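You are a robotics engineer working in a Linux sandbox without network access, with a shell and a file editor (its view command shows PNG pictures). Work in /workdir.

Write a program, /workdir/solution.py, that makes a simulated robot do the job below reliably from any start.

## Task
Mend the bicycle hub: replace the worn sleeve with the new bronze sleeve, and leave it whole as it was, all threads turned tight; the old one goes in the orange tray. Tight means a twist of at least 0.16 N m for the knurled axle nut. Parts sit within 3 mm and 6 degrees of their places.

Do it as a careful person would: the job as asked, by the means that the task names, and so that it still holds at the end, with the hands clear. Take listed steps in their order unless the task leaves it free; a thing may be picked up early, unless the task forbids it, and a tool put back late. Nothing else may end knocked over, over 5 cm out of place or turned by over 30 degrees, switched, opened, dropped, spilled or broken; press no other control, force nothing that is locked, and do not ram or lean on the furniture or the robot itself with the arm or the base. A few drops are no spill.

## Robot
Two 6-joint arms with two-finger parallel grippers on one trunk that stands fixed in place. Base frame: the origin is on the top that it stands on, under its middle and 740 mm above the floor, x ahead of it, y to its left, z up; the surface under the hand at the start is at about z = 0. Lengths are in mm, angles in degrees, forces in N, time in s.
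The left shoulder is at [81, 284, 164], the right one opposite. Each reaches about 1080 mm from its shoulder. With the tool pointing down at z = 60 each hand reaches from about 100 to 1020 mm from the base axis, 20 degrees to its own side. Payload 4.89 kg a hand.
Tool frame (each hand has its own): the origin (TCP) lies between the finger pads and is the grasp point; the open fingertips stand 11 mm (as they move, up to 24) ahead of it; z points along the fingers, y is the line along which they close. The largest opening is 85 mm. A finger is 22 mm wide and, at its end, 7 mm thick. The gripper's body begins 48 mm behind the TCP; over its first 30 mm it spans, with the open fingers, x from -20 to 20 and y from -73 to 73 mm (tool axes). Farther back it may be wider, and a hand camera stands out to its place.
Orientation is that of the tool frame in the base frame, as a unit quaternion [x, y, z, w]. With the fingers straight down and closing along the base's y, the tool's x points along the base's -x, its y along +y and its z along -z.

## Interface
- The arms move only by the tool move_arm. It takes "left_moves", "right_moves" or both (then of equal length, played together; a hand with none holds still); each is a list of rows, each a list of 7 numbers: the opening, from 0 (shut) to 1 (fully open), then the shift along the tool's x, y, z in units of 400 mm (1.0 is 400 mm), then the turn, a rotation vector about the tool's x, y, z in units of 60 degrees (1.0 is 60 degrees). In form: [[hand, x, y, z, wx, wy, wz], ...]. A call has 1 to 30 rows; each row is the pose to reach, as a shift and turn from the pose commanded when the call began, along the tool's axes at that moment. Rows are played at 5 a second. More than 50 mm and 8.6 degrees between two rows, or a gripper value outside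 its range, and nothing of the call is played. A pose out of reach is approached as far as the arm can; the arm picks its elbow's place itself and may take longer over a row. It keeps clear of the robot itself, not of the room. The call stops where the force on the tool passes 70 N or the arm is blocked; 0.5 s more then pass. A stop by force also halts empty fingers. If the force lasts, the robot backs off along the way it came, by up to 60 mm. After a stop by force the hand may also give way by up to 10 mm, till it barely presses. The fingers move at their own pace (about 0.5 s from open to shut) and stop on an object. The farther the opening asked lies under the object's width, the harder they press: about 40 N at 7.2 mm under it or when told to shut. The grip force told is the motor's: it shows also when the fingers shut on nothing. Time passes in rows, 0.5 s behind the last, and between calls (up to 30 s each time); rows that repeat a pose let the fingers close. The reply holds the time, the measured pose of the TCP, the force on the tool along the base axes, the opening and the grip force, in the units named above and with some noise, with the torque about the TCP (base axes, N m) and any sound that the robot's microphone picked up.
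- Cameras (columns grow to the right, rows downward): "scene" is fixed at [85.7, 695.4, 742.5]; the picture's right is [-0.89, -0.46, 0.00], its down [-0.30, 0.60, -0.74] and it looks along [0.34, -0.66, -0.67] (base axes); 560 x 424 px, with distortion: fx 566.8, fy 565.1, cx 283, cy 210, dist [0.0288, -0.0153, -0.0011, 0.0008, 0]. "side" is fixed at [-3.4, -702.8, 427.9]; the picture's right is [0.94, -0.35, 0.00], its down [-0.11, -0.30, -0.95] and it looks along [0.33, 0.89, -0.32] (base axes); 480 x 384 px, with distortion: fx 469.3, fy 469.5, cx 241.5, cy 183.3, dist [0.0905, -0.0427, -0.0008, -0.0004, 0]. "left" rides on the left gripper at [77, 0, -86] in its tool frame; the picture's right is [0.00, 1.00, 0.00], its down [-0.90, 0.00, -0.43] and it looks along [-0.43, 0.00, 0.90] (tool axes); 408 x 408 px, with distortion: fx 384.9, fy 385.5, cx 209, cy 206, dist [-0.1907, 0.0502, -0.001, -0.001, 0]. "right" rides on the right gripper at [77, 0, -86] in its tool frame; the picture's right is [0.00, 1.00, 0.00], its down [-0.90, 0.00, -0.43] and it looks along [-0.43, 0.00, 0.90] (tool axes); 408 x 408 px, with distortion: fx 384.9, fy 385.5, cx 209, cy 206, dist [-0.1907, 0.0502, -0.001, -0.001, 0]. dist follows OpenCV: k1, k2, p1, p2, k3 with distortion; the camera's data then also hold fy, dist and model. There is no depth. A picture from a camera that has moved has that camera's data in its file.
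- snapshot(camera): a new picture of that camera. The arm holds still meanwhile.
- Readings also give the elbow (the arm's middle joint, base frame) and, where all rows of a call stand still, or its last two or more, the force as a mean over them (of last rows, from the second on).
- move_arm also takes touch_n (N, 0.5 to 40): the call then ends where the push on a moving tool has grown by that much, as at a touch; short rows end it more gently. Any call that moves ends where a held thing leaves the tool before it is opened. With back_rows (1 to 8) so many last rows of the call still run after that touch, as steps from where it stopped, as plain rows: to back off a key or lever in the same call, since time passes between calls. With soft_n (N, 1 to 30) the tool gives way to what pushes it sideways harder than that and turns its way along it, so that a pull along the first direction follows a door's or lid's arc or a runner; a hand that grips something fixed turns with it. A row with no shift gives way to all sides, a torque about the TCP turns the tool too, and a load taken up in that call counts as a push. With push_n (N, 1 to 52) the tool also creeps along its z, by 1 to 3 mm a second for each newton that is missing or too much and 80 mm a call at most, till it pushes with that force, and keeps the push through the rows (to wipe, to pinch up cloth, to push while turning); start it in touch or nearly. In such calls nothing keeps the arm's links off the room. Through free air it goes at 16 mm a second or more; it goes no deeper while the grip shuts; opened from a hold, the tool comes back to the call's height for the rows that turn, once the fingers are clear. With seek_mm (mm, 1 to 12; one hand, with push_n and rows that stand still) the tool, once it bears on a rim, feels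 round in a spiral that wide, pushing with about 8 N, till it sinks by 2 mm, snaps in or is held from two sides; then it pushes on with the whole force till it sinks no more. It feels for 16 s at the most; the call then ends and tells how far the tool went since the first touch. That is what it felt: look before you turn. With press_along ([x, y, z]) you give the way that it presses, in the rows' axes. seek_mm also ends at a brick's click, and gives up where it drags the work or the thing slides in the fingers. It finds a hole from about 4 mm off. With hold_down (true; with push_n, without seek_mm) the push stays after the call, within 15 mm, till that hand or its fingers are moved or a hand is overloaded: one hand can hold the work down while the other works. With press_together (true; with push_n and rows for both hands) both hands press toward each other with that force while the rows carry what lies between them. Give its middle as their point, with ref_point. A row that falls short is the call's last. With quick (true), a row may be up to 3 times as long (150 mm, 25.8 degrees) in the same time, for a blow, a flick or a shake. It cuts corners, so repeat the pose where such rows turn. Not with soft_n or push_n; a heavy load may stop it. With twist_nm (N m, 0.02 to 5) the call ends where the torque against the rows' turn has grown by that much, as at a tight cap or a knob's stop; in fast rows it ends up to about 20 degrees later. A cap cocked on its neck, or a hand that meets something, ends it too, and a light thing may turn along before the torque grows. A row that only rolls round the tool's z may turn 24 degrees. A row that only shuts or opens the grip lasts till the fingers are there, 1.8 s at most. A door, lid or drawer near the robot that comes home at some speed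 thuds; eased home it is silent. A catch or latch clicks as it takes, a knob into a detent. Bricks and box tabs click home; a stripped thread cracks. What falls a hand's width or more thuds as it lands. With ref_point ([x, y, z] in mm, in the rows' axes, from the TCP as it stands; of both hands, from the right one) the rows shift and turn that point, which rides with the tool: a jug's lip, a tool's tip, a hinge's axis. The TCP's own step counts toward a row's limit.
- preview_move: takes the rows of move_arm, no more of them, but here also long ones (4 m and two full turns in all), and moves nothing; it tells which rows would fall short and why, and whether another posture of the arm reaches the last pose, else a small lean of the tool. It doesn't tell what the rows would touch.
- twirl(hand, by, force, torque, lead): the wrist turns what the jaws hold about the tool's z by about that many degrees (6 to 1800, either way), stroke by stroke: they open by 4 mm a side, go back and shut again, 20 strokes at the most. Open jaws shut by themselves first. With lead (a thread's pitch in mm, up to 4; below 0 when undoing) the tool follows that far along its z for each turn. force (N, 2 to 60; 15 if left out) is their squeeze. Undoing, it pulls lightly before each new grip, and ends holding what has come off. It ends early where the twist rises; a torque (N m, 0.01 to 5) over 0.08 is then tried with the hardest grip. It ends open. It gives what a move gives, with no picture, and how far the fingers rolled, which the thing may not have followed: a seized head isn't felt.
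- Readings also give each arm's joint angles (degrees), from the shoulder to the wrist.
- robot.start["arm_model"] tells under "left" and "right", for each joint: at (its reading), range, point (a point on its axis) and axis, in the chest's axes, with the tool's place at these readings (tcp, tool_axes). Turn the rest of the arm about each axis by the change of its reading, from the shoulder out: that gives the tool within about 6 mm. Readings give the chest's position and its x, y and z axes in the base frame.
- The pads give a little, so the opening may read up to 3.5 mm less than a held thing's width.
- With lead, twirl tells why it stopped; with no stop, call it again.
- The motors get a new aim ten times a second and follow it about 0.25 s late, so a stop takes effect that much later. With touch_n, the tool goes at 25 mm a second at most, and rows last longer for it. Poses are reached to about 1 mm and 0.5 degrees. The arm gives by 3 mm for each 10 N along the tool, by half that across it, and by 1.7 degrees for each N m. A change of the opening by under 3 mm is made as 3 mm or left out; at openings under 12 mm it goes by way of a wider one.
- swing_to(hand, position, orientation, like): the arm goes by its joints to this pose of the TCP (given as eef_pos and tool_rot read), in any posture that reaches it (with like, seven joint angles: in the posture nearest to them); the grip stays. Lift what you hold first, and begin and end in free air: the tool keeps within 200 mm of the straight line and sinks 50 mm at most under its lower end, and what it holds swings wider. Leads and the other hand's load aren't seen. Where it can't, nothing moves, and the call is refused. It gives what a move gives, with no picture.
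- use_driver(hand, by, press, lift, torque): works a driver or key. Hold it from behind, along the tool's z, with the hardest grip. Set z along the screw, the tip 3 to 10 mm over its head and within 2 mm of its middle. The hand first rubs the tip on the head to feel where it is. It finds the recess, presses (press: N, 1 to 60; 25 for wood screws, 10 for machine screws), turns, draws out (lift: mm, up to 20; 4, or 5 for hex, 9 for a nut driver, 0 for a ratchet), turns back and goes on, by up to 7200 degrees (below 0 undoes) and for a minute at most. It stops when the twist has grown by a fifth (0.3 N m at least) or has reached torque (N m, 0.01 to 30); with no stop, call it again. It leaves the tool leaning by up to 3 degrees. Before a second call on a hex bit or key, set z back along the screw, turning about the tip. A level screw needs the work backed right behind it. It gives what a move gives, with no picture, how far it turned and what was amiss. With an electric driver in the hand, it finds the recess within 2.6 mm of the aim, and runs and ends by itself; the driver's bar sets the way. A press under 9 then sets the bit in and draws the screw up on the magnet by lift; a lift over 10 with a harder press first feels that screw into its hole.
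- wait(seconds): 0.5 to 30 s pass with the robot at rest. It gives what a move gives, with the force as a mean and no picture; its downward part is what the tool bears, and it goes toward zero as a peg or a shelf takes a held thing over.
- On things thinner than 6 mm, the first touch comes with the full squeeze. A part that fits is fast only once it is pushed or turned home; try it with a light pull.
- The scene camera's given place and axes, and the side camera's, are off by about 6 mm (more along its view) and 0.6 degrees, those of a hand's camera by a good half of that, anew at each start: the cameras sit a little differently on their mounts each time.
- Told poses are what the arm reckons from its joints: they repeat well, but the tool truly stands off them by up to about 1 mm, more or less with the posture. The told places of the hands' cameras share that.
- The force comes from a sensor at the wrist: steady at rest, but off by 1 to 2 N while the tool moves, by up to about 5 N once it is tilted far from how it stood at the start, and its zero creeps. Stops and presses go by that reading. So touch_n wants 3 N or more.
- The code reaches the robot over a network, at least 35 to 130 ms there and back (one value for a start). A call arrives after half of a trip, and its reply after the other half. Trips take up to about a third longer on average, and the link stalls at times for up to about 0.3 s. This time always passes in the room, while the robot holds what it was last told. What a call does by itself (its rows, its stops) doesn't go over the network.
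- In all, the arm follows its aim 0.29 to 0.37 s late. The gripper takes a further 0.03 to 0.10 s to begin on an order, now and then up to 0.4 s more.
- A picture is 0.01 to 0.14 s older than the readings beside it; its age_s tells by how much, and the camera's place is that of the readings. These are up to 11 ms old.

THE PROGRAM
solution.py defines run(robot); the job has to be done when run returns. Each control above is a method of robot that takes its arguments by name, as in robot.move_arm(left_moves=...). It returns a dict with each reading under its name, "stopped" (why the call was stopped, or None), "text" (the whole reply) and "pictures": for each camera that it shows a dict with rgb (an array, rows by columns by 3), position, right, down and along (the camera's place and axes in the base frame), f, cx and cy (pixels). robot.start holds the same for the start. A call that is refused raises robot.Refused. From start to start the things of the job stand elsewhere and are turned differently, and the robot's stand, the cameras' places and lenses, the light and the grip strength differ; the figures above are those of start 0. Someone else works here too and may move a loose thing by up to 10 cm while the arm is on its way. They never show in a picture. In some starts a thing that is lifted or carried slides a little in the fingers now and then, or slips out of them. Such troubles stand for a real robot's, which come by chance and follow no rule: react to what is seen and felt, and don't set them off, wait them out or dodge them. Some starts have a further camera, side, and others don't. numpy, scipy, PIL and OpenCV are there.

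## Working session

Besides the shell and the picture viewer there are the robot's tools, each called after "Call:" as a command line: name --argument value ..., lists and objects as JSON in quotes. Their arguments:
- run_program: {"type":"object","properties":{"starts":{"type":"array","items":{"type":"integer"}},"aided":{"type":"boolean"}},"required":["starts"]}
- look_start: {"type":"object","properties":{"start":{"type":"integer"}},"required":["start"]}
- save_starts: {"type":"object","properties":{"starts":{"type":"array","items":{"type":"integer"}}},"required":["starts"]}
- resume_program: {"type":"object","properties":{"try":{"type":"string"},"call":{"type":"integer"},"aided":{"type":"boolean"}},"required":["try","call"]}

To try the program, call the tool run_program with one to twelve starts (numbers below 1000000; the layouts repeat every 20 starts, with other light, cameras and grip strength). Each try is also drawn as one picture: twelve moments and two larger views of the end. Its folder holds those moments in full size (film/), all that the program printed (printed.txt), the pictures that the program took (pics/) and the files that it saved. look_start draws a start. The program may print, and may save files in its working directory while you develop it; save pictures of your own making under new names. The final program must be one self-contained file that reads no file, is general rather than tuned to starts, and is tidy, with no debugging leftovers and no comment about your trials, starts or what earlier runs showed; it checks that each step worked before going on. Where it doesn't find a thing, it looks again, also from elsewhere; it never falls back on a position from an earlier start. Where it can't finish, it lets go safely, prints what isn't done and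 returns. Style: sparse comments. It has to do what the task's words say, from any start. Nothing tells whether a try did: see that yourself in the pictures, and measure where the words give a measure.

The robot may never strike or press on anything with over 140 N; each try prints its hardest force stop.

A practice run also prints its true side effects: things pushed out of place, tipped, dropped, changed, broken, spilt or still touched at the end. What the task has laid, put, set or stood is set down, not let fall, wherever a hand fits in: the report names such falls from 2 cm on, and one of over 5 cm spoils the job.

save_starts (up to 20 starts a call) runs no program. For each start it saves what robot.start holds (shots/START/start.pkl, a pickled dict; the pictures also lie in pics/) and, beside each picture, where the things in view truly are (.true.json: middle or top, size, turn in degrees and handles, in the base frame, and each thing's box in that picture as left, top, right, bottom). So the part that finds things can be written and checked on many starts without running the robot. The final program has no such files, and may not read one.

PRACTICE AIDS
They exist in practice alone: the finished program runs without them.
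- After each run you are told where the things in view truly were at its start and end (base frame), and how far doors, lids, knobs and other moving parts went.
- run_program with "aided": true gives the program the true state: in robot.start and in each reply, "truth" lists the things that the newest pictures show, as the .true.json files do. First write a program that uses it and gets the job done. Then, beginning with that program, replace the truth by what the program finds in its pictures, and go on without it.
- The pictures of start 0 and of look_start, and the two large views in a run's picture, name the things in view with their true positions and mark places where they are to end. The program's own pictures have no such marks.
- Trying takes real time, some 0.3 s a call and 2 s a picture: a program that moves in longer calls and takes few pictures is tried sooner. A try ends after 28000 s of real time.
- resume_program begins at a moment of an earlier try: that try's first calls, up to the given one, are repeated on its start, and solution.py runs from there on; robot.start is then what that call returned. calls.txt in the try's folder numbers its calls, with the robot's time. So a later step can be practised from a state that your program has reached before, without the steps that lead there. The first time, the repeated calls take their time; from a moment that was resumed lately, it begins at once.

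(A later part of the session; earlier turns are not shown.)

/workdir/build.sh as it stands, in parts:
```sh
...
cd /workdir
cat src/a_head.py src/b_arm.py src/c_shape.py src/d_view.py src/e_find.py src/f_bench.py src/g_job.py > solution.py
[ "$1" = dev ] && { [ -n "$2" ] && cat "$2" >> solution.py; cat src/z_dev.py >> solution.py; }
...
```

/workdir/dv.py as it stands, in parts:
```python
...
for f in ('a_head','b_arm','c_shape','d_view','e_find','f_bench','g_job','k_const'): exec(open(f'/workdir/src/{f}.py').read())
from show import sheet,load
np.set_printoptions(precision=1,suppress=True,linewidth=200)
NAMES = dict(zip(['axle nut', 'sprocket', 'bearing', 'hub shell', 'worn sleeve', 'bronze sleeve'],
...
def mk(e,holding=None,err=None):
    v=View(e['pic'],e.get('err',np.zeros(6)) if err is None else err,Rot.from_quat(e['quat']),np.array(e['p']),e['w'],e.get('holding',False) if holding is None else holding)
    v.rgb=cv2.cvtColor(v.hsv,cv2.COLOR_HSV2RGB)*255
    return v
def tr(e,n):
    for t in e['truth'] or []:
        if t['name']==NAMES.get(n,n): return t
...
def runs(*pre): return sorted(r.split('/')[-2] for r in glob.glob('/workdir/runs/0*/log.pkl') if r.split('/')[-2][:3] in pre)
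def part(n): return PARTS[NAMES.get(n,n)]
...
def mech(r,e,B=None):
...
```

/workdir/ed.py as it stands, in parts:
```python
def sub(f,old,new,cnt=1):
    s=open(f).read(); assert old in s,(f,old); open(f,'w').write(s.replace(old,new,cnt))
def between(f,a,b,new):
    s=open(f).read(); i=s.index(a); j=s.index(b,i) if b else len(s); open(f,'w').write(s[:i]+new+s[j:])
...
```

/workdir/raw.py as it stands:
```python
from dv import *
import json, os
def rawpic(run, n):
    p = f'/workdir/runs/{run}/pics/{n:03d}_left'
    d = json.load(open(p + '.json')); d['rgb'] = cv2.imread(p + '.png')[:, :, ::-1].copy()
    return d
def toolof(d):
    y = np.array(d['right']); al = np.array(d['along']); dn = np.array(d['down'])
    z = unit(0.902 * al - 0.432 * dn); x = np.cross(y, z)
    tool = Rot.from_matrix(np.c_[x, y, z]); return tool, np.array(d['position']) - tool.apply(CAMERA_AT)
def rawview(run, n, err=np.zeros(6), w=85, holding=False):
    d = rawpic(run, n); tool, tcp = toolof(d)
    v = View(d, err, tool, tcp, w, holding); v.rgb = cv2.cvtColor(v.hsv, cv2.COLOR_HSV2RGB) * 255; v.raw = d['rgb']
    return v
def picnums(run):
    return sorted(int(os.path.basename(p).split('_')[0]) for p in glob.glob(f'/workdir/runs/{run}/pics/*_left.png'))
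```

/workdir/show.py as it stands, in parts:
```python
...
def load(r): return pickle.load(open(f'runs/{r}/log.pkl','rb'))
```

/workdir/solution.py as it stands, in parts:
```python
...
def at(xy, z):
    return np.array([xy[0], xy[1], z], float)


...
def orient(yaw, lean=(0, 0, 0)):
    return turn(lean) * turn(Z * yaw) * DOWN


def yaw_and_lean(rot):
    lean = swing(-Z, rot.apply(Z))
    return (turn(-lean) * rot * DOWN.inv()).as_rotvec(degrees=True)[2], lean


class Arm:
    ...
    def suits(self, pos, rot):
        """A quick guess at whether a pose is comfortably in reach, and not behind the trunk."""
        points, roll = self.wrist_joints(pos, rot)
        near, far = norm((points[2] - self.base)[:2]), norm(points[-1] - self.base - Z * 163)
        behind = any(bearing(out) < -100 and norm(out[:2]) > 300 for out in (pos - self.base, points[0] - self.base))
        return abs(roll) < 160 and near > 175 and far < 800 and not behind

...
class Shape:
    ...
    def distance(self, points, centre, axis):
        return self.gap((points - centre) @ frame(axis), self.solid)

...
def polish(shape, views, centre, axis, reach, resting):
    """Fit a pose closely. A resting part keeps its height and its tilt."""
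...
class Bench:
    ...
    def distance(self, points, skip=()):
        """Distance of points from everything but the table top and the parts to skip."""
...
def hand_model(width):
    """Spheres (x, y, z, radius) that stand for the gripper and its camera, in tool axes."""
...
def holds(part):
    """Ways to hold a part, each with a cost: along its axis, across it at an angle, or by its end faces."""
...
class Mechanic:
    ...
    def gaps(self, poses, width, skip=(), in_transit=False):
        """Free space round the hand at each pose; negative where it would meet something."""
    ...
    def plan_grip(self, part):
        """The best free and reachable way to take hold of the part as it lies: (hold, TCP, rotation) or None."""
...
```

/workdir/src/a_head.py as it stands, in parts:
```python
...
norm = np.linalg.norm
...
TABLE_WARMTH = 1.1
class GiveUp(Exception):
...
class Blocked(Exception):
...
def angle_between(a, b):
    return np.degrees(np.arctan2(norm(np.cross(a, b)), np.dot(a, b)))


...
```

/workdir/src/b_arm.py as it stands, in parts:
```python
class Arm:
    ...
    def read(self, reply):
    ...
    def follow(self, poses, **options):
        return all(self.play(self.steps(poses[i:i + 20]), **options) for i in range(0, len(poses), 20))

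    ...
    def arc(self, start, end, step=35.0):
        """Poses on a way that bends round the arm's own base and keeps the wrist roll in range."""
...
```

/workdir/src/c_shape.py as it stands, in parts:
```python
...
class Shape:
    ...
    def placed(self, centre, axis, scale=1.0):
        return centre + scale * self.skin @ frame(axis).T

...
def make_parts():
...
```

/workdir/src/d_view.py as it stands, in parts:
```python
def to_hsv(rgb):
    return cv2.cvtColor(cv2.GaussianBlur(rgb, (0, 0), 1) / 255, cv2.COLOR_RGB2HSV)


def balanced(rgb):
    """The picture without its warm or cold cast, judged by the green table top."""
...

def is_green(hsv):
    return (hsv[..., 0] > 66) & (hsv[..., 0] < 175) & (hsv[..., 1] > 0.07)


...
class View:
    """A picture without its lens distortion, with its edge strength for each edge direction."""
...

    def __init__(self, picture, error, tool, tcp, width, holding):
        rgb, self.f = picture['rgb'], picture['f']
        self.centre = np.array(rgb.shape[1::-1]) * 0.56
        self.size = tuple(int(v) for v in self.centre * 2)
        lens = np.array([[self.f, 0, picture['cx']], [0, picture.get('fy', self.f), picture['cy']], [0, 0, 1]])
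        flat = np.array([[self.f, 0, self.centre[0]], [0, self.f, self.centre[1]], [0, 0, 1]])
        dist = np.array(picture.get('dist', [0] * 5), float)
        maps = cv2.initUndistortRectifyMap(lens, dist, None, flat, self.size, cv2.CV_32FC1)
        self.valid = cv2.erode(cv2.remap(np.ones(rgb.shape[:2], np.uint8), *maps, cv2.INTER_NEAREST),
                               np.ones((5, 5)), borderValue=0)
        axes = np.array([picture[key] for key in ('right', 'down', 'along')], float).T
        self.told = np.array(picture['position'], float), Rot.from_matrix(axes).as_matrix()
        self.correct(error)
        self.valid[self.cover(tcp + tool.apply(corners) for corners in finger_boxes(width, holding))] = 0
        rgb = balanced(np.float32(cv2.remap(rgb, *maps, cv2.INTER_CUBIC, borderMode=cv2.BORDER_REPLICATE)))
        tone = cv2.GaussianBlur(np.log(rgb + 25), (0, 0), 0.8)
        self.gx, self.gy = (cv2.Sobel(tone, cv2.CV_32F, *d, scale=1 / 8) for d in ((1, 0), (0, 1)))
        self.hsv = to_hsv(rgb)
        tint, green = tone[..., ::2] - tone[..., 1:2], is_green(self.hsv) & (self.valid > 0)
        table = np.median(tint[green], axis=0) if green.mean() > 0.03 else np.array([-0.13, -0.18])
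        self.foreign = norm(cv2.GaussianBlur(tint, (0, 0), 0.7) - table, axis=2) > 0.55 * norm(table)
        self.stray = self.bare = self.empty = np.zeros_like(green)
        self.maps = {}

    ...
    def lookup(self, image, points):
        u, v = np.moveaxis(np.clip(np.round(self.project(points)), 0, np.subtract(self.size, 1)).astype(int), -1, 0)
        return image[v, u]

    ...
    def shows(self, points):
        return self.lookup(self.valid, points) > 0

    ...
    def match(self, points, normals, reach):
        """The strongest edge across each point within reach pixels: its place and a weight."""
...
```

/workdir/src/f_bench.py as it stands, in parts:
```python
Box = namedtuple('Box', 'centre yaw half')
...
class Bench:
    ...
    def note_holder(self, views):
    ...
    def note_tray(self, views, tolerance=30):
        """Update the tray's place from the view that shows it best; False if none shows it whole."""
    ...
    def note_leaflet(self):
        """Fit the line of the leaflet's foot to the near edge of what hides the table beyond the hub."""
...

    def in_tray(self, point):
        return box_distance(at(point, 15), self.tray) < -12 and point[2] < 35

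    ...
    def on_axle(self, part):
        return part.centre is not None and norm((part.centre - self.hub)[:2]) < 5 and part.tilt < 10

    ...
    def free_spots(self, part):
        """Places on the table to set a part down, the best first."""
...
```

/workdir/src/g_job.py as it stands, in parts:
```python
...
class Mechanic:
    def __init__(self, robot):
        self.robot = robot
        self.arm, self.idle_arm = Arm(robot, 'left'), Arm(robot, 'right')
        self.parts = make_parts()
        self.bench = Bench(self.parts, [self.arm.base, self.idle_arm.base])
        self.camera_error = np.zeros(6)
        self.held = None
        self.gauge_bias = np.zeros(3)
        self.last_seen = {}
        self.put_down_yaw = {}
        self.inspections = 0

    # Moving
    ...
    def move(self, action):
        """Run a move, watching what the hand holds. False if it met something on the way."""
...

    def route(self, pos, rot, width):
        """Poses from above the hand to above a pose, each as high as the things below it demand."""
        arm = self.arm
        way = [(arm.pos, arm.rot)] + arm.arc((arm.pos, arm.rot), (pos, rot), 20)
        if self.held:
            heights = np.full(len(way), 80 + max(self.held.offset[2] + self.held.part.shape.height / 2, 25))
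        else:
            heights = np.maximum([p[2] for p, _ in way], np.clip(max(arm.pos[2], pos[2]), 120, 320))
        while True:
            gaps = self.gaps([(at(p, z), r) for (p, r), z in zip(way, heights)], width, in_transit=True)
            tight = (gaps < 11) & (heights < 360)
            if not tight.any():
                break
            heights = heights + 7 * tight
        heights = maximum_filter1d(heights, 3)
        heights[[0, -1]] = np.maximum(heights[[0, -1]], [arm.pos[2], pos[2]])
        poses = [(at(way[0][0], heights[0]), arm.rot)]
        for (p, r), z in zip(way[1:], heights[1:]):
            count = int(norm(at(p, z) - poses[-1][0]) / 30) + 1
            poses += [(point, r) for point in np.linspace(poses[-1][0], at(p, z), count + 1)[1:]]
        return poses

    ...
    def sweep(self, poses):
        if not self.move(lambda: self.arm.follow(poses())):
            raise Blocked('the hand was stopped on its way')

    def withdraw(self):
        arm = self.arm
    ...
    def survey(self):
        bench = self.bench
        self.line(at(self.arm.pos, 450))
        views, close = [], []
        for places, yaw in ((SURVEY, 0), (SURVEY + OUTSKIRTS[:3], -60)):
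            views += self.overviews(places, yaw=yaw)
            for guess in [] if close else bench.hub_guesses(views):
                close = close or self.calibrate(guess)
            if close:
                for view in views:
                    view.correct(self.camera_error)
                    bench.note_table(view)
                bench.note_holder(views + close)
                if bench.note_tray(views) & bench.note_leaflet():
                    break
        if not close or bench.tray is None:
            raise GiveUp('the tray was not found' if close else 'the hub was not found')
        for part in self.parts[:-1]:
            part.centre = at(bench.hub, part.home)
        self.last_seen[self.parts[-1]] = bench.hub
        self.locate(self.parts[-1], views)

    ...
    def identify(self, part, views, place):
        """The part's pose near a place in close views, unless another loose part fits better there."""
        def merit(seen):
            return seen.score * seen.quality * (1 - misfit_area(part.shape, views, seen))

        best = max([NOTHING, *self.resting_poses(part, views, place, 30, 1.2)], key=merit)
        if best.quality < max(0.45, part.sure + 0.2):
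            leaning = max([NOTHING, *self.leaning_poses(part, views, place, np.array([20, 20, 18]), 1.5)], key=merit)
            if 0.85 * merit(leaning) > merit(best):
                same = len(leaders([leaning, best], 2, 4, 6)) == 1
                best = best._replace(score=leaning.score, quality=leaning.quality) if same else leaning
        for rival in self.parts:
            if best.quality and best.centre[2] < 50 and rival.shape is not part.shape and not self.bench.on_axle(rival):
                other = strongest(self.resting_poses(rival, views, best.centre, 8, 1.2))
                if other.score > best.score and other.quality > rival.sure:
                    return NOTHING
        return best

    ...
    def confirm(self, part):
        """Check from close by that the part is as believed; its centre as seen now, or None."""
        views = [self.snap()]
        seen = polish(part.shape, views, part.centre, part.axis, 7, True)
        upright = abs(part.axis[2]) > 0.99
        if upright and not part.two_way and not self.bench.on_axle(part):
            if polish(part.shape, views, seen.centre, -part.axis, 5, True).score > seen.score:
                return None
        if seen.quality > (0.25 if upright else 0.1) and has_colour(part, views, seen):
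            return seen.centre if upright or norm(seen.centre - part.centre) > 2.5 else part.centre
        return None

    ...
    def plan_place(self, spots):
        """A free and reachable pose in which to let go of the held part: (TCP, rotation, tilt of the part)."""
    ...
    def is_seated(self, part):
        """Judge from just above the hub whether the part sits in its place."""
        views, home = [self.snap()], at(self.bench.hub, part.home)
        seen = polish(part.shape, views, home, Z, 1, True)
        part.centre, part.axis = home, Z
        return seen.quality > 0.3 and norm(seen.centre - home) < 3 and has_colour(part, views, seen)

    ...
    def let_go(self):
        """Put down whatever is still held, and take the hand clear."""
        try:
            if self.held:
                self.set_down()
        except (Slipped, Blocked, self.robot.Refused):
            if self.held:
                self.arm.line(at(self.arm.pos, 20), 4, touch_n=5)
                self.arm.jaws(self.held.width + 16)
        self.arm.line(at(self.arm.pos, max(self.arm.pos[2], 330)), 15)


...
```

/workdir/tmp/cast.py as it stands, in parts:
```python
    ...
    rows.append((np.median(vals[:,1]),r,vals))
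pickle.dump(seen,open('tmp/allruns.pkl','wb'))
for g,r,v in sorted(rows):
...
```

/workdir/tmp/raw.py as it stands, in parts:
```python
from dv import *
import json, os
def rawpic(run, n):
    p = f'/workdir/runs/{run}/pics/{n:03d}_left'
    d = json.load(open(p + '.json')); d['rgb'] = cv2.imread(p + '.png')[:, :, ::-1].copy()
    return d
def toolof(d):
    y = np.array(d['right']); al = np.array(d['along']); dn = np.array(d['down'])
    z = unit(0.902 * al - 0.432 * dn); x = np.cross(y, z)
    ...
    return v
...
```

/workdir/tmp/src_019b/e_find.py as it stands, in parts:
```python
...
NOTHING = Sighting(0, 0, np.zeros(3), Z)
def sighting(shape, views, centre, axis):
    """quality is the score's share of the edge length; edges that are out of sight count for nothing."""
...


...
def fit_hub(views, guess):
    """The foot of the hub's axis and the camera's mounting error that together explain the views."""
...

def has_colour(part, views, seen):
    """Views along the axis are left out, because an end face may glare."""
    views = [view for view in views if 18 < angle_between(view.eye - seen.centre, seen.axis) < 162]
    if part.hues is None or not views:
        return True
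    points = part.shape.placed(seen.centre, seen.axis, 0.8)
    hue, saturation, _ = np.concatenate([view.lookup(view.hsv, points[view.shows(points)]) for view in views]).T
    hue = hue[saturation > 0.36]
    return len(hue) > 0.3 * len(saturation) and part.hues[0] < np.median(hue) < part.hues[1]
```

```bash
cd /workdir && export OMP_NUM_THREADS=1 OPENBLAS_NUM_THREADS=1; cat > tmp/cast2.py <<'E'
import sys; sys.path.insert(0,'.')
from raw import *
import os
rows=[]
for s in sorted(int(d) for d in os.listdir('shots') if int(d)>=1000):
    row=[s]
    for cam in ('left','right'):
        im=cv2.imread(f'shots/{s}/pics/000_{cam}.png')[:,:,::-1]; rgb=np.float32(im)
        h,sa,v=cv2.split(to_hsv(rgb))
        m=(h>55)&(h<170)&(sa>0.06)&(v>0.2)&(v<0.9)
        t=cv2.blur(rgb,(5,5))[m]+.5
        l=np.log(t); w=l[:,0]-l[:,2]; g=l[:,1]-(l[:,0]+l[:,2])/2
        grey=rgb.mean(2); noise=np.median(np.abs(grey-cv2.blur(grey,(3,3)))[m])
        e=np.abs(cv2.Laplacian(cv2.GaussianBlur(grey,(0,0),.6),cv2.CV_32F)); gr=np.hypot(cv2.Sobel(grey,cv2.CV_32F,1,0),cv2.Sobel(grey,cv2.CV_32F,0,1))/8
        row+=[np.median(w),np.percentile(g,85),np.median(t[:,1]),noise,np.percentile(e,99.7)/np.percentile(gr,99.7),m.mean()]
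    rows.append(row)
rows=np.array(rows); np.set_printoptions(precision=2,suppress=True,linewidth=200)
for k,name in enumerate(['w','g85','v','noise','sharp','share']):
    o=np.argsort(rows[:,1+k]); both=np.r_[rows[:,1+k],rows[:,7+k]]
    print(name,np.percentile(both,[0,2,10,50,90,98,100]),'low',[(int(rows[i,0]),round(float(rows[i,1+k]),2)) for i in o[:3]],'high',[(int(rows[i,0]),round(float(rows[i,1+k]),2)) for i in o[-5:]])
E
python tmp/cast2.py
```

```text
w [-0.07 -0.04  0.02  0.11  0.2   0.26  0.31] low [(1056, -0.07), (1067, -0.05), (1051, -0.04)] high [(1019, 0.26), (1088, 0.26), (1082, 0.27), (1050, 0.27), (1003, 0.31)]
g85 [0.21 0.22 0.23 0.24 0.26 0.28 0.29] low [(1065, 0.21), (1081, 0.21), (1006, 0.21)] high [(1077, 0.27), (1011, 0.27), (1090, 0.27), (1038, 0.28), (1044, 0.28)]
v [ 75.22  90.77 103.56 127.36 150.21 175.28 195.82] low [(1077, 86.42), (1073, 94.1), (1054, 98.7)] high [(1050, 164.78), (1027, 166.38), (1022, 178.1), (1087, 178.74), (1067, 195.82)]
noise [0.3  0.33 0.37 0.63 1.04 1.19 1.33] low [(1042, 0.3), (1057, 0.33), (1006, 0.33)] high [(1061, 1.15), (1065, 1.15), (1092, 1.19), (1099, 1.22), (1051, 1.33)]
sharp [0.58 0.64 0.69 0.85 1.08 1.19 1.25] low [(1012, 0.58), (1040, 0.63), (1023, 0.64)] high [(1081, 1.04), (1096, 1.06), (1083, 1.08), (1073, 1.08), (1052, 1.09)]
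share [0.02 0.17 0.29 0.46 0.58 0.66 0.71] low [(1085, 0.08), (1045, 0.17), (1096, 0.25)] high [(1057, 0.64), (1047, 0.66), (1078, 0.68), (1027, 0.69), (1018, 0.71)]
```

```bash
cd /workdir && export OMP_NUM_THREADS=1 OPENBLAS_NUM_THREADS=1; cat > tmp/cast3.py <<'E'
import sys; sys.path.insert(0,'.')
from raw import *
seen=pickle.load(open('tmp/allruns.pkl','rb'))
def wg(rgb):
    t=np.log(cv2.blur(np.float32(rgb),(7,7))+1); return t[...,0]-t[...,2], t[...,1]-(t[...,0]+t[...,2])/2, np.exp(t[...,1])
rows=[];names=[]
for s,r in seen.items():
    ns=picnums(r)[1:]
    d=rawpic(r,ns[0])
    if norm(np.array(d['position'])-[290,260,560])>10: print('odd',r,d['position']); continue
    w,g,v=wg(d['rgb'])
    w0=np.median(w); near=np.abs(w-w0)<0.05
    est=[w0,near.mean(),*np.percentile(g[near],[50,75,90])]
    # paper and tray, from the second and third overviews
    w,g,v=(np.concatenate(x) for x in zip(*[wg(rawpic(r,n)['rgb']) for n in ns[1:3]]))
    flat=cv2.erode(np.uint8((w-w0>0.08)&(w-w0<0.35)&(g<est[4]-0.13)&(g>est[4]-.3)&(v>90)&(v<245)),np.ones((9,9)))>0
    tray=cv2.erode(np.uint8((w-w0>0.9)&(v>70)),np.ones((9,9)))>0
    rows.append(est+[np.median(w[flat]),np.median(g[flat]),flat.sum(),np.median(w[tray]),np.median(g[tray])]); names.append(r)
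R=np.array(rows); np.set_printoptions(precision=3,suppress=True,linewidth=200)
print('share near',np.percentile(R[:,1],[0,5,50]),'paper px',np.percentile(R[:,7],[0,5,50]))
i=names.index('026_start123'); ok=(R[:,7]>1500)
print('paper g raw',np.percentile(R[ok,6],[0,5,50,95,100]),'123:',R[i])
for k,n in ((2,'p50'),(3,'p75'),(4,'p90')):
    d=R[ok,6]-R[ok,k]; print(n,'est',np.percentile(R[:,k],[0,50,100]),'paper g after',np.percentile(d,[0,5,50,95,100]),'sd',d.std(),'123:',R[i,6]-R[i,k])
d=R[ok,5]-R[ok,0]; print('paper w after',np.percentile(d,[0,5,50,95,100]),R[i,5]-R[i,0],'w0',np.percentile(R[:,0],[0,50,100]))
E
timeout 500 python tmp/cast3.py 2>&1 | grep -v Warn
```

```text
odd 011_start45 [289.9, 250.0, 559.8]
odd 011_start43 [290.3, 249.5, 559.5]
odd 011_start23 [290.1, 250.0, 559.4]
share near [0.563 0.597 0.719] paper px [  895.   3301.  26571.5]
paper g raw [0.01  0.018 0.041 0.064 0.135] 123: [    0.194     0.772     0.296     0.327     0.34      0.293     0.135 19352.        1.379     0.016]
p50 est [0.137 0.173 0.296] paper g after [-0.162 -0.153 -0.133 -0.115 -0.099] sd 0.012387646608219768 123: -0.16161441802978516
p75 est [0.16  0.205 0.327] paper g after [-0.192 -0.186 -0.166 -0.145 -0.134] sd 0.013155796575277004 123: -0.19238710403442383
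p90 est [0.176 0.225 0.34 ] paper g after [-0.205 -0.2   -0.187 -0.165 -0.15 ] sd 0.011868609583587807 123: -0.20524320602416996
paper w after [0.086 0.088 0.098 0.119 0.14 ] 0.09961342811584473 w0 [-0.131  0.112  0.28 ]
```

```bash
cd /workdir && export OMP_NUM_THREADS=1 OPENBLAS_NUM_THREADS=1; cp solution.py tmp/solution_run026.py; cp -r src tmp/src_run026; grep -l "stopped on its way" runs/*/log.txt runs/*/printed.txt | tr '\n' ' '; echo; grep -n "balanced\|TABLE_WARMTH\|View(" src/*.py *.py | grep -v solution.py; grep -h "< gauge" runs/02*/log.txt | grep -o "H([a-z ]* w[0-9.]*" | sed 's/H(//; s/ w\([0-9]\)/:\1/' | python -c "
import sys,collections,numpy as np
d=collections.defaultdict(list)
for l in sys.stdin: k,v=l.split(':'); d[k].append(float(v))
for k,v in d.items(): print(k,len(v),np.percentile(v,[0,2,50,98,100]))"
python - <<'E'
from raw import *
r='024_start111' if glob.glob('runs/024_start111') else [x for x in runs('020','021','023','024') if int(x.split('start')[1])%20==11][-1]
print(r); L=load(r); m=mech(r,L[0]); b=m.bench
nut,spr,bea,sh,worn,new=m.parts
for p in m.parts: p.centre=None; p.axis=Z
sh.centre=at(b.hub,sh.home); new.centre=at(b.hub,new.home); spr.centre=np.array([378,235,10.]); nut.centre=np.array([363,92,7.5]); 
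vs=[rawview('026_start131',n) for n in (289,295)]
s=polish(bea.shape,vs,np.array([189,195,6.]),Z,14,True); print(s)
bea.centre=s.centre
hold,pos,rot=m.plan_grip(bea); print(hold.angle,hold.offset,pos,yaw_and_lean(rot))
h=holds(bea)[0][1]
for yaw in range(-180,180,15):
    rot=orient(yaw); pos=bea.centre+Z*bea.above
    way=[pos+Z*d for d in (0,12,25,45,85,135)]
    sp=hand_model(47); g=b.distance(np.concatenate([p+rot.apply(sp[:,:3]) for p in way]),[bea]).reshape(6,-1)-sp[:,3]; i=np.unravel_index(g.argmin(),g.shape)
    print(yaw,m.arm.suits(pos,rot),round(m.gaps([(pos,rot)],35,[bea]).min(),1),round(m.gaps([(p,rot) for p in way],47,[bea]).min(),1),i[0],sp[i[1]])
E
```

```text
runs/015_start11/log.txt runs/015_start12/log.txt runs/015_start13/log.txt runs/015_start17/log.txt runs/015_start11/printed.txt runs/015_start12/printed.txt runs/015_start13/printed.txt runs/015_start17/printed.txt 
src/a_head.py:23:TABLE_WARMTH = 1.1
src/d_view.py:6:def balanced(rgb):
src/d_view.py:10:    warmth = np.median(table[:, 0] / table[:, 2]) / TABLE_WARMTH if len(table) > 0.1 * hue.size else 1.0
src/d_view.py:53:        rgb = balanced(np.float32(cv2.remap(rgb, *maps, cv2.INTER_CUBIC, borderMode=cv2.BORDER_REPLICATE)))
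src/g_job.py:174:        return View(picture, self.camera_error, arm.tool, arm.tcp, arm.width, self.held is not None)
dv.py:8:    v=View(e['pic'],e.get('err',np.zeros(6)) if err is None else err,Rot.from_quat(e['quat']),np.array(e['p']),e['w'],e.get('holding',False) if holding is None else holding)
raw.py:13:    v = View(d, err, tool, tcp, w, holding); v.rgb = cv2.cvtColor(v.hsv, cv2.COLOR_HSV2RGB) * 255; v.raw = d['rgb']
axle nut 172 [27.1 27.1 27.4 28.1 28.1]
sprocket 147 [29.1 29.1 29.2 30.  30. ]
bearing 138 [31.1   31.174 31.2   32.4   32.5  ]
hub shell 139 [42.  42.  42.  43.1 43.2]
worn sleeve 45 [33.1   33.1   33.2   33.324 33.5  ]
bronze sleeve 91 [33.1 33.1 33.9 34.6 34.6]
024_start111
Sighting(score=np.float64(262.02086639404297), quality=np.float64(0.7687238381469111), centre=array([185.8, 190.2,   6. ]), axis=array([0., 0., 1.]))
-45 [ 8.   0.  20.2] [177.5 187.9  25.9] (np.float64(15.000000000000002), array([ 11.6, -43.5,   0. ]))
-180 True -1.3 -1.3 0 [ 83.   0. -99.  27.]
-165 True -1.3 -1.3 0 [11.  30.5 21.2  0. ]
-150 True -8.9 -9.8 1 [ 10.  62. -60.  12.]
-135 True -16.2 -16.2 0 [ 10.  62. -74.  12.]
-120 True -16.2 -16.2 0 [-10.  62. -74.  12.]
-105 True -13.9 -13.9 0 [-10.  62. -74.  12.]
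-90 True -4.7 -5.7 1 [-10.  62. -60.  12.]
-75 True -4.3 -2.7 0 [-11.   23.5  21.2   0. ]
-60 True -4.3 -2.7 0 [-11.   23.5  21.2   0. ]
-45 True -4.3 -2.7 0 [-11.   23.5  21.2   0. ]
-30 True -2.2 -1.7 0 [-11.   23.5  21.2   0. ]
-15 True -1.3 -1.3 0 [-11.   23.5  21.2   0. ]
0 True -1.3 -1.3 0 [-11.  -23.5  21.2   0. ]
15 True -1.3 -1.3 0 [-11.  -30.5  21.2   0. ]
30 True -8.9 -9.8 1 [-10. -62. -60.  12.]
45 True -16.2 -16.2 0 [-10. -62. -74.  12.]
60 True -16.2 -16.2 0 [  0. -62. -74.  12.]
75 True -13.9 -13.9 0 [ 10. -62. -74.  12.]
90 True -4.7 -5.7 1 [ 10. -62. -60.  12.]
105 True -4.3 -2.7 0 [  1.6 -23.5  21.2   0. ]
120 True -4.3 -3.9 0 [ 83.   0. -99.  27.]
135 False -15.9 -15.9 0 [ 83.   0. -99.  27.]
150 False -24.4 -24.4 0 [ 83.   0. -99.  27.]
165 False -8.5 -8.5 0 [ 83.   0. -99.  27.]
```

```bash
cd /workdir && export OMP_NUM_THREADS=1 OPENBLAS_NUM_THREADS=1; python - <<'E'
from raw import *
r='024_start111'; L=load(r); m=mech(r,L[0]); b=m.bench
print(b.hub,b.holder[0])
nut,spr,bea,sh,worn,new=m.parts
vs=[rawview('026_start131',n) for n in (31,35,42,48,53,57)]
hub,err=fit_hub(vs,np.array([250,147,0.])); print(hub,err)
vs=[rawview('026_start131',n,err) for n in (289,295)]
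s=polish(bea.shape,vs,np.array([189,195,6.]),Z,14,True); print(s)
for p in m.parts: p.centre=None; p.axis=Z
b.hub=hub; b.note_holder([rawview('026_start131',n,err) for n in (10,15,19,25,31,35,42,48,53,57)]); print(b.holder[0])
sh.centre=at(b.hub,sh.home); new.centre=at(b.hub,new.home); spr.centre=np.array([378,235,10.]); nut.centre=np.array([363,92,7.5]); 
bea.centre=s.centre
hold,pos,rot=m.plan_grip(bea); print(hold.angle,hold.offset,pos,yaw_and_lean(rot))
for yaw in (-180,-165,-30,-15,-7,0,7,15):
    rot=orient(yaw); pos=bea.centre+Z*bea.above
    way=[pos+Z*d for d in (0,12,25,45,85,135)]
    sp=hand_model(47); g=b.distance(np.concatenate([p+rot.apply(sp[:,:3]) for p in way]),[bea]).reshape(6,-1)-sp[:,3]; i=np.unravel_index(g.argmin(),g.shape)
    print(yaw,m.arm.suits(pos,rot),round(m.gaps([(pos,rot)],35,[bea]).min(),1),round(m.gaps([(p,rot) for p in way],47,[bea]).min(),1),i[0],sp[i[1]])
# the way taken after the slanted grip
hold,pos,rot=m.plan_grip(bea); m.held=hold; bea.centre=None; m.arm.pos,m.arm.rot=pos,rot; m.arm.width=hold.width
p2,r2,tilt=m.plan_place(b.free_spots(bea)); print('place',p2,yaw_and_lean(r2),tilt)
way=m.route(p2+Z*30,r2,hold.width); g=m.gaps(way,hold.width)
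for (p,r),x in zip(way,g): print(p,round(yaw_and_lean(r)[0]),round(x,1))
E
```

```text
[250.4 146.5   0. ] Box(centre=array([250.4, 146.5,   0. ]), yaw=0.0, half=(45, 64, 10))
[249.7 147.2   0. ] [ 2.   1.4  2.6 -0.4  0.3  0.1]
Sighting(score=np.float64(329.1619873046875), quality=np.float64(0.9637833206325449), centre=array([187.7, 194.2,   6. ]), axis=array([0., 0., 1.]))
Box(centre=array([249.7, 147.2,   0. ]), yaw=0.0, half=(45, 64, 10))
55 [-8.   0.  20.2] [176.1 191.1  24.1] (np.float64(-165.00000000000003), array([ 14.2, -53.1,   0. ]))
-180 True -3.5 -3.5 0 [11.  23.5 21.2  0. ]
-165 True -3.5 -3.5 1 [ 10.  62. -60.  12.]
-30 True -3.5 -3.5 0 [-11.   23.5  21.2   0. ]
-15 True -3.5 -3.5 0 [-11.   23.5  21.2   0. ]
-7 True -3.5 -3.5 0 [-11.   23.5  21.2   0. ]
0 True -3.5 -3.5 0 [-11.  -23.5  21.2   0. ]
7 True -3.5 -3.5 0 [-11.  -30.5  21.2   0. ]
15 True -3.5 -3.5 1 [-10. -62. -60.  12.]
place [141.1 127.6  24.1] (np.float64(-75.00000000000001), array([53.1, 14.2, -0. ])) 0
[176.1 191.1 106.2] -165 18.5
[174.9 188.  106.2] -161 22.9
[173.7 185.  106.2] -156 22.3
[172.4 181.9 106.2] -152 21.8
[172.3 181.5 135. ] -148 17.5
[172.1 181.2 163.8] -148 17.2
[172.  180.8 192.5] -148 16.8
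[171.8 180.5 221.3] -148 16.5
[171.7 180.2 250.1] -148 16.2
[171.5 179.8 278.9] -148 15.8
[171.4 179.5 307.6] -148 15.5
[171.2 179.1 336.4] -148 15.1
[171.1 178.8 365.2] -148 14.8
[169.7 175.7 365.2] -144 4.4
[168.3 172.7 365.2] -139 -4.1
[166.8 169.6 365.2] -135 -9.6
[165.3 166.5 365.2] -131 -10.9
[163.7 163.5 365.2] -126 -7.8
[162.1 160.4 365.2] -122 -0.8
[160.4 157.4 365.2] -118 5.9
[158.7 154.4 365.2] -114 8.8
[156.9 151.4 365.2] -109 14.9
[156.7 151.  336.4] -105 21.6
[156.5 150.7 307.6] -105 21.3
[156.3 150.4 278.9] -105 21.0
[156.1 150.  250.1] -105 20.7
[155.9 149.7 221.3] -105 20.4
[155.7 149.4 192.5] -105 20.1
[155.5 149.  163.8] -105 19.8
[155.3 148.7 135. ] -105 19.5
[155.1 148.4 106.2] -105 19.2
[153.3 145.4 106.2] -101 22.8
[151.4 142.4 106.2] -96 29.3
[149.4 139.4 106.2] -92 35.3
[147.4 136.4 106.2] -88 35.1
[145.3 133.5 106.2] -84 35.1
[143.2 130.6 106.2] -79 31.5
[141.1 127.6 106.2] -75 26.4
```

```bash
cd /workdir && python - <<'E'
import glob,re
tot=high=0; slant=0
for f in sorted(glob.glob('runs/0[12]*/log.txt')):
    if f[5:8]<'016': continue
    L=open(f).read().splitlines(); i=0; ang=None
    for i,l in enumerate(L):
        m=re.search(r'< plan_grip = \[H\(.* a(-?\d+)\)',l)
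        if m: ang=int(m.group(1))
        if re.match(r' *> (set_down|bring_over_axle)',l):
            d=len(l)-len(l.lstrip()); zs=[]; 
            j=i+1
            if 'bring' in l:
                while j<len(L) and not re.match(' '*(d+1)+r'[<!] fetch',L[j]): j+=1
                ang=0
            for k in L[j:]:
                if re.match(' '*d+r'[<!] ',k): break
                m=re.search(r' p\[ *(\S+) +(\S+) +([-\d.]+) *\]',k)
                if m: zs.append(float(m.group(3)))
            tot+=1; slant+=bool(ang)
            if zs and max(zs)>250: high+=1; print(f[5:-8],l.strip()[:20],ang,max(zs))
print(tot,slant,high)
E
```

```text
016_start20 > set_down [] 0 250.2
016_start22 > set_down [] 0 251.4
016_start24 > set_down [] -45 400.7
016_start29 > set_down [] 0 400.4
016_start29 > set_down [] 0 446.8
016_start29 > set_down [] 0 361.9
016_start29 > bring_over_axle [< 0 357.5
016_start33 > set_down [[[  92.1 0 400.4
016_start33 > set_down [] 0 420.6
016_start33 > set_down [[[  92.2 0 399.7
016_start33 > set_down [] 0 333.8
017_start38 > set_down [] -35 364.7
017_start49 > set_down [] -115 313.0
017_start53 > set_down [[[  92.4 0 359.8
019_start53 > set_down [[[  92.7 0 400.1
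020_start73 > set_down [[[  91.5 0 399.9
021_start49 > set_down [] -55 269.9
021_start69 > bring_over_axle [< 0 252.6
023_start19 > bring_over_axle [< 0 360.5
023_start69 > set_down [] 65 311.3
023_start69 > set_down [[[ 201.4 0 324.0
976 82 21
```

```bash
cd /workdir && export OMP_NUM_THREADS=1 OPENBLAS_NUM_THREADS=1; python - <<'E'
exec(open('ed.py').read())
sub('src/a_head.py','TABLE_WARMTH = 1.1\n','TABLE_WARMTH = 0.095\nTABLE_GREEN = 0.225\n')
between('src/d_view.py','def balanced(rgb):','def is_green','''def white_balance(rgb):
    """Gains that take out the camera's colour cast, judged by a picture that mostly shows the green table top."""
    red, green, blue = np.log(cv2.blur(np.float32(rgb), (7, 7)) + 1).reshape(-1, 3).T
    warmth = np.median(red - blue)
    greenness = np.percentile((green - (red + blue) / 2)[np.abs(red - blue - warmth) < 0.05], 90)
    cast = np.float32([(warmth - TABLE_WARMTH) / 2, greenness - TABLE_GREEN, (TABLE_WARMTH - warmth) / 2])
    return np.exp(cast.max() - cast)


''')
sub('src/d_view.py','def __init__(self, picture, error, tool, tcp, width, holding):','def __init__(self, picture, error, gains, tool, tcp, width, holding):')
sub('src/d_view.py','rgb = balanced(np.float32(cv2.remap(rgb, *maps, cv2.INTER_CUBIC, borderMode=cv2.BORDER_REPLICATE)))',
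    'rgb = np.minimum(cv2.remap(rgb, *maps, cv2.INTER_CUBIC, borderMode=cv2.BORDER_REPLICATE) * gains, 255)')
sub(G,'''        return View(picture, self.camera_error, arm.tool, arm.tcp, arm.width, self.held is not None)
''','''        if self.gains is None:
            self.gains = white_balance(picture['rgb'])
        return View(picture, self.camera_error, self.gains, arm.tool, arm.tcp, arm.width, self.held is not None)
''')
sub(G,'''        self.camera_error = np.zeros(6)
''','''        self.camera_error = np.zeros(6)
        self.gains = None
''')
sub('dv.py',"np.zeros(6)) if err is None else err,Rot","np.zeros(6)) if err is None else err,e['gains'],Rot")
sub('dv.py',"from show import sheet,load\n","""from show import sheet,load as _load
def load(r,cast=None):
    L=_load(r)
    if cast is not None:
        for e in L: e['pic']['rgb']=np.uint8(np.clip(e['pic']['rgb']*np.asarray(cast)+.5,0,255))
    g=white_balance(L[0]['pic']['rgb'])
    for e in L: e['gains']=g
    return L
""")
sub('raw.py',"    v = View(d, err, tool","    v = View(d, err, white_balance(rawpic(run, picnums(run)[1])['rgb']), tool")
sub('raw.py',"    return d\n","    if CAST is not None: d['rgb'] = np.uint8(np.clip(d['rgb'] * np.asarray(CAST) + .5, 0, 255))\n    return d\n")
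sub('raw.py',"import json, os\n","import json, os\nCAST = None\n")
E
cat tmp/surv.py | head -40; cat > tmp/hues.py <<'E'
import sys; sys.path.insert(0,'.')
from raw import *
P=make_parts(); out=[]
done=set()
for r in runs('015','016','017','019','020','021','023','024')[::-1][int(sys.argv[1])::3]:
    L=load(r)
    for k,e in enumerate(L):
        if not any(t in e['tag'] for t in ('inspect','confirm','is_seated')): continue
        v=None
        for p in P[4:]:
            c,a=e['parts'][p.name]; t=tr(e,p.name)
            if t is None: continue
            if c is None or norm(c-np.array(t['centre']))>4:
                if (t.get('tilt') or 0)>3: continue
                c,a=np.array(t['centre'],float),Z
            if norm(c[:2]-e['hub'][:2])<5 and e['parts']['hub shell'][0] is not None and norm(e['parts']['hub shell'][0][:2]-e['hub'][:2])<5: continue
            if 'is_seated' in e['tag'] and not (p is P[5] and e['parts']['hub shell'][0] is not None): continue
            if norm(c-np.array(e['pic']['position']))>260: continue
            v=v or mk(e)
            pts=p.shape.placed(c,a,.8)
            if v.shows(pts).mean()<.9 or not 18<angle_between(v.eye-c,a)<162: continue
            if sighting(p.shape,[v],c,a).quality<0.3: continue
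            h,s,val=v.lookup(v.hsv,pts[v.shows(pts)]).T
            tab=np.median(v.hsv[...,2][is_green(v.hsv)&(v.valid>0)])
            if (s>.36).any(): out.append((p.name,r,k,np.median(h[s>.36]),(s>.36).mean(),np.median(s),np.median(val)/tab,e['tag'].split('/')[-1]))
pickle.dump(out,open(f'tmp/hues{sys.argv[1]}.pkl','wb'))
E
nproc; for i in 0 1 2; do timeout 540 python tmp/hues.py $i & done; wait; python - <<'E'
import pickle,numpy as np
o=sum((pickle.load(open(f'tmp/hues{i}.pkl','rb')) for i in range(3)),[])
for n in ('worn sleeve','bronze sleeve'):
    a=np.array([x[3:7] for x in o if x[0]==n]); print(n,len(a))
    for k,nm in enumerate(['hue','share','sat','val']): print('  ',nm,np.percentile(a[:,k],[0,1,5,50,95,99,100]).round(2))
E
```

```text
exec(open('dv.py').read())
S=pickle.load(open('tmp/surveys.pkl','rb'))
for r,(B,es,cs) in S.items():
    parts=make_parts(); b=Bench(parts,B['bases']); b.hub=B['hub']
    vs=[mk(e,err=B['err']) for e in es]; cl=[mk(e,err=B['err']) for e in cs]
    for v in vs: b.note_table(v)
    b.note_holder(vs+cl); okt=b.note_tray(vs); ok=b.note_leaflet()
    T={x['name']:x for x in B['start']}; t=T['hub leaflet']; tt=T.get('orange tray',dict(centre=B['tray'][0].tolist())); th=[x for n,x in T.items() if 'holder' in n or 'vice' in n or 'stand' in n][:1]
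    c,y,h=b.leaflet; d=np.array(t['centre'])-c
    print(r,ok,f"leaflet d{d@heading(y):.0f} side{d@heading(y+90):.0f} yaw{wrap(t['yaw']+90-y):.0f} half{h[1]:.0f}",okt,'tray',b.tray.centre[:2]-np.array(tt.get('centre') or tt.get('top') or tt.get('top_centre'))[:2],'holder',round(b.holder[0].yaw-B['holder'][0][1]))
1
worn sleeve 170
   hue [17.07 18.18 19.34 22.69 26.06 27.02 27.19]
   share [0.79 0.81 0.81 0.89 1.   1.   1.  ]
   sat [0.48 0.49 0.51 0.54 0.78 0.82 0.87]
   val [0.28 0.3  0.34 0.51 0.75 0.95 1.06]
bronze sleeve 479
   hue [27.27 33.87 34.79 37.33 42.36 45.49 47.6 ]
   share [0.56 0.6  0.74 1.   1.   1.   1.  ]
   sat [0.56 0.65 0.67 0.75 0.79 0.82 0.87]
   val [0.52 0.55 0.63 0.82 1.02 1.14 1.33]
```

```bash
cd /workdir && export OMP_NUM_THREADS=1 OPENBLAS_NUM_THREADS=1; python - <<'E'
exec(open('ed.py').read())
F='src/e_find.py'; B='src/f_bench.py'
sub(F,'def has_colour(part, views, seen):','def has_colour(part, views, seen, leeway=0):')
sub(F,'part.hues[0] < np.median(hue) < part.hues[1]','part.hues[0] - leeway < np.median(hue) < part.hues[1] + leeway')
sub(G,'(0.25 if upright else 0.1) and has_colour(part, views, seen):','(0.25 if upright else 0.1) and has_colour(part, views, seen, 6):')
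sub(G,'< 3 and has_colour(part, views, seen)','< 3 and has_colour(part, views, seen, 6)')
sub(G,'''        for rival in self.parts:
            if best.quality and best.centre[2] < 50 and rival.shape''','''        for rival in self.parts:
            if rival.centre is not None and norm(rival.centre - best.centre) < 5 and not self.bench.on_axle(rival):
                return NOTHING
            if best.quality and best.centre[2] < 50 and rival.shape''')
sub(G,'unless another loose part fits better there."""','unless another loose part was left there or fits better."""')
sub(G,'''                if bench.note_tray(views) & bench.note_leaflet():
                    break
        if not close or bench.tray is None:
            raise GiveUp('the tray was not found' if close else 'the hub was not found')
''','''                if bench.note_tray(views) & bench.note_leaflet():
                    break
        if not close or bench.tray is None:
            raise GiveUp('the tray was not found' if close else 'the hub was not found')
        if not bench.note_leaflet():
            bench.fence_off()
''')
sub(B,'''    def in_tray(self, point):''','''    def fence_off(self):
        """Where the leaflet cannot be made out, keep the hand out of all that lies well beyond the hub."""
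        self.leaflet = Box(self.hub + [300, 0, 135], 0, (100, 900, 135))

    def in_tray(self, point):''')
sub(G,'''        if not self.move(lambda: self.arm.follow(poses())):
            raise Blocked('the hand was stopped on its way')
''','''        if not self.move(lambda: self.arm.follow(poses())):
            self.stops += 1
            raise (Blocked if self.stops < 4 else GiveUp)('the hand was stopped on its way')
''')
sub(G,'        self.inspections = 0\n','        self.inspections = self.stops = 0\n')
sub(G,"        except (Slipped, Blocked, self.robot.Refused):\n","        except (GiveUp, Slipped, Blocked, self.robot.Refused):\n")
between(G,'    def route(self, pos, rot, width):','        heights = maximum_filter1d','''    def clear_heights(self, way, lowest, width):
        heights = np.array(lowest, float)
        while True:
            gaps = self.gaps([(at(p, z), r) for (p, r), z in zip(way, heights)], width, in_transit=True)
            tight = (gaps < 11) & (heights < 360)
            if not tight.any():
                return heights
            heights += 7 * tight

    def route(self, pos, rot, width):
        """Poses from above the hand to above a pose, each as high as the things below it demand.
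        A load goes round the trunk in a wider bow rather than high up."""
        arm = self.arm
        direct = [(arm.pos, arm.rot)] + arm.arc((arm.pos, arm.rot), (pos, rot), 20)
        if self.held:
            lowest = [80 + max(self.held.offset[2] + self.held.part.shape.height / 2, 25)] * len(direct)
        else:
            lowest = np.maximum([p[2] for p, _ in direct], np.clip(max(arm.pos[2], pos[2]), 120, 320))
        bow, options = np.sin(np.linspace(0, np.pi, len(direct))), []
        for reach in (0, 40, 80) if self.held else (0,):
            way = [(p + X * reach * share, r) for (p, r), share in zip(direct, bow)]
            options.append((self.clear_heights(way, lowest, width), way))
            if options[-1][0].max() < 250:
                break
        heights, way = min(options, key=lambda option: option[0].max() // 50)
''')
E
grep -n "def gaps" -A18 src/g_job.py; grep -n "def distance(self, points, skip" -A12 src/f_bench.py; grep -h -B3 "stopped on its way" runs/015_start1[1237]/log.txt | grep "^ *#" | cut -c1-200 | head -12
```

```text
68:    def gaps(self, poses, width, skip=(), in_transit=False):
69-        """Free space round the hand at each pose; negative where it would meet something."""
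70-        spheres = hand_model(round(width))
71-        if in_transit and self.held:
72-            load = self.held.part.shape.placed(self.held.offset, self.held.axis)
73-            spheres = np.concatenate([spheres, np.insert(load, 3, 0, axis=1)])
74-        points = np.array([[*(pos + rot.apply(spheres[:, :3])), *self.arm.wrist_joints(pos, rot)[0]]
75-                           for pos, rot in poses])
76-        radii = np.append(spheres[:, 3], [62] * 5)
77-        gaps = self.bench.distance(points, skip)
78-        if in_transit and self.bench.hub is not None:
79-            column = np.maximum(norm((points - self.bench.hub)[..., :2], axis=-1) - 25, points[..., 2] - AXLE_TOP - 4)
80-            gaps = np.minimum(gaps, np.minimum(column, points[..., 2] - 10))
81-        return np.where(points[..., 2] < radii, -1, gaps - radii).min(axis=1)
82-
83-    def move(self, action):
84-        """Run a move, watching what the hand holds. False if it met something on the way."""
85-        for _ in range(3):
86-            arrived = action()
150:    def distance(self, points, skip=()):
151-        """Distance of points from everything but the table top and the parts to skip."""
152-        gaps = [self.loose_distance(points, skip), self.leaflet_distance(points)]
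153-        gaps += [box_distance(points, box) for box in TRUNK + self.holder + self.avoided]
154-        gaps += [ARM_BASE.distance(points, at(base, ARM_BASE.height / 2), Z) for base in self.bases]
155-        if self.hub is not None:
156-            gaps.append(HOLDER_POST.distance(points, self.hub + Z * POST_MIDDLE, Z))
157-        if self.tray is not None:
158-            hollow = Box(self.tray.centre + Z * 89, self.tray.yaw, (45, 55, 100))
159-            gaps.append(np.maximum(box_distance(points, self.tray), -box_distance(points, hollow)))
160-        return np.min(gaps, axis=0)
161-
162-    def sort_pixels(self, view, sought, trusted):
       #272 t571 l n13  p[-42.   67.8 449.2] R(-45 [-11.   3.   0.]) q6 37 w84.8 F[ 0.5  0.4 -0.7] T0.0  
       #273 t572 l n4  p[-42.   67.8 449.1] R(-45 [-11.   3.   0.]) q6 37 w84.8 F[ 0.5  0.2 -0.8] T-0.01  
       #274 t573 l n4  p[-42.   67.8 449.1] R(-45 [-11.   3.   0.]) q6 37 w84.8 F[ 0.6  0.5 -0.9] T0.0  
   #675 t728 l n20  p[-150.3   15.4  449.2] R(-30 [ -8. -17.   0.]) q6 80 w84.8 F[-1.2 -0.3 -0.2] T0.05  
   #676 t729 l n20  p[-150.3   15.5  449.1] R(-30 [ -8. -17.   0.]) q6 80 w84.8 F[-1.2 -0.4 -0.1] T0.05  
   #677 t730 l n20  p[-150.3   15.5  449.1] R(-30 [ -8. -17.   0.]) q6 80 w84.8 F[-1.3 -0.4 -0.1] T0.06  
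   #706 t736 l n5  p[-150.3   15.5  449.1] R(-30 [ -8. -17.   0.]) q6 80 w84.8 F[-1.2 -0.4  0. ] T0.05  
   #707 t737 l n5  p[-150.3   15.5  449.1] R(-30 [ -8. -17.   0.]) q6 80 w84.8 F[-1.3 -0.3 -0.2] T0.05  
   #708 t738 l n5  p[-150.3   15.5  449.1] R(-30 [ -8. -17.   0.]) q6 80 w84.8 F[-1.  -0.4 -0.1] T0.05  
   #737 t745 l n5  p[-150.3   15.5  449.1] R(-30 [ -8. -17.   0.]) q6 80 w84.8 F[-1.3 -0.6 -0.2] T0.06  
   #738 t746 l n5  p[-150.3   15.5  449.1] R(-30 [ -8. -17.   0.]) q6 80 w84.8 F[-1.4 -0.4  0. ] T0.06  
   #739 t747 l n5  p[-150.3   15.5  449.1] R(-30 [ -8. -17.   0.]) q6 80 w84.8 F[-1.2 -0.5 -0.3] T0.05  
```

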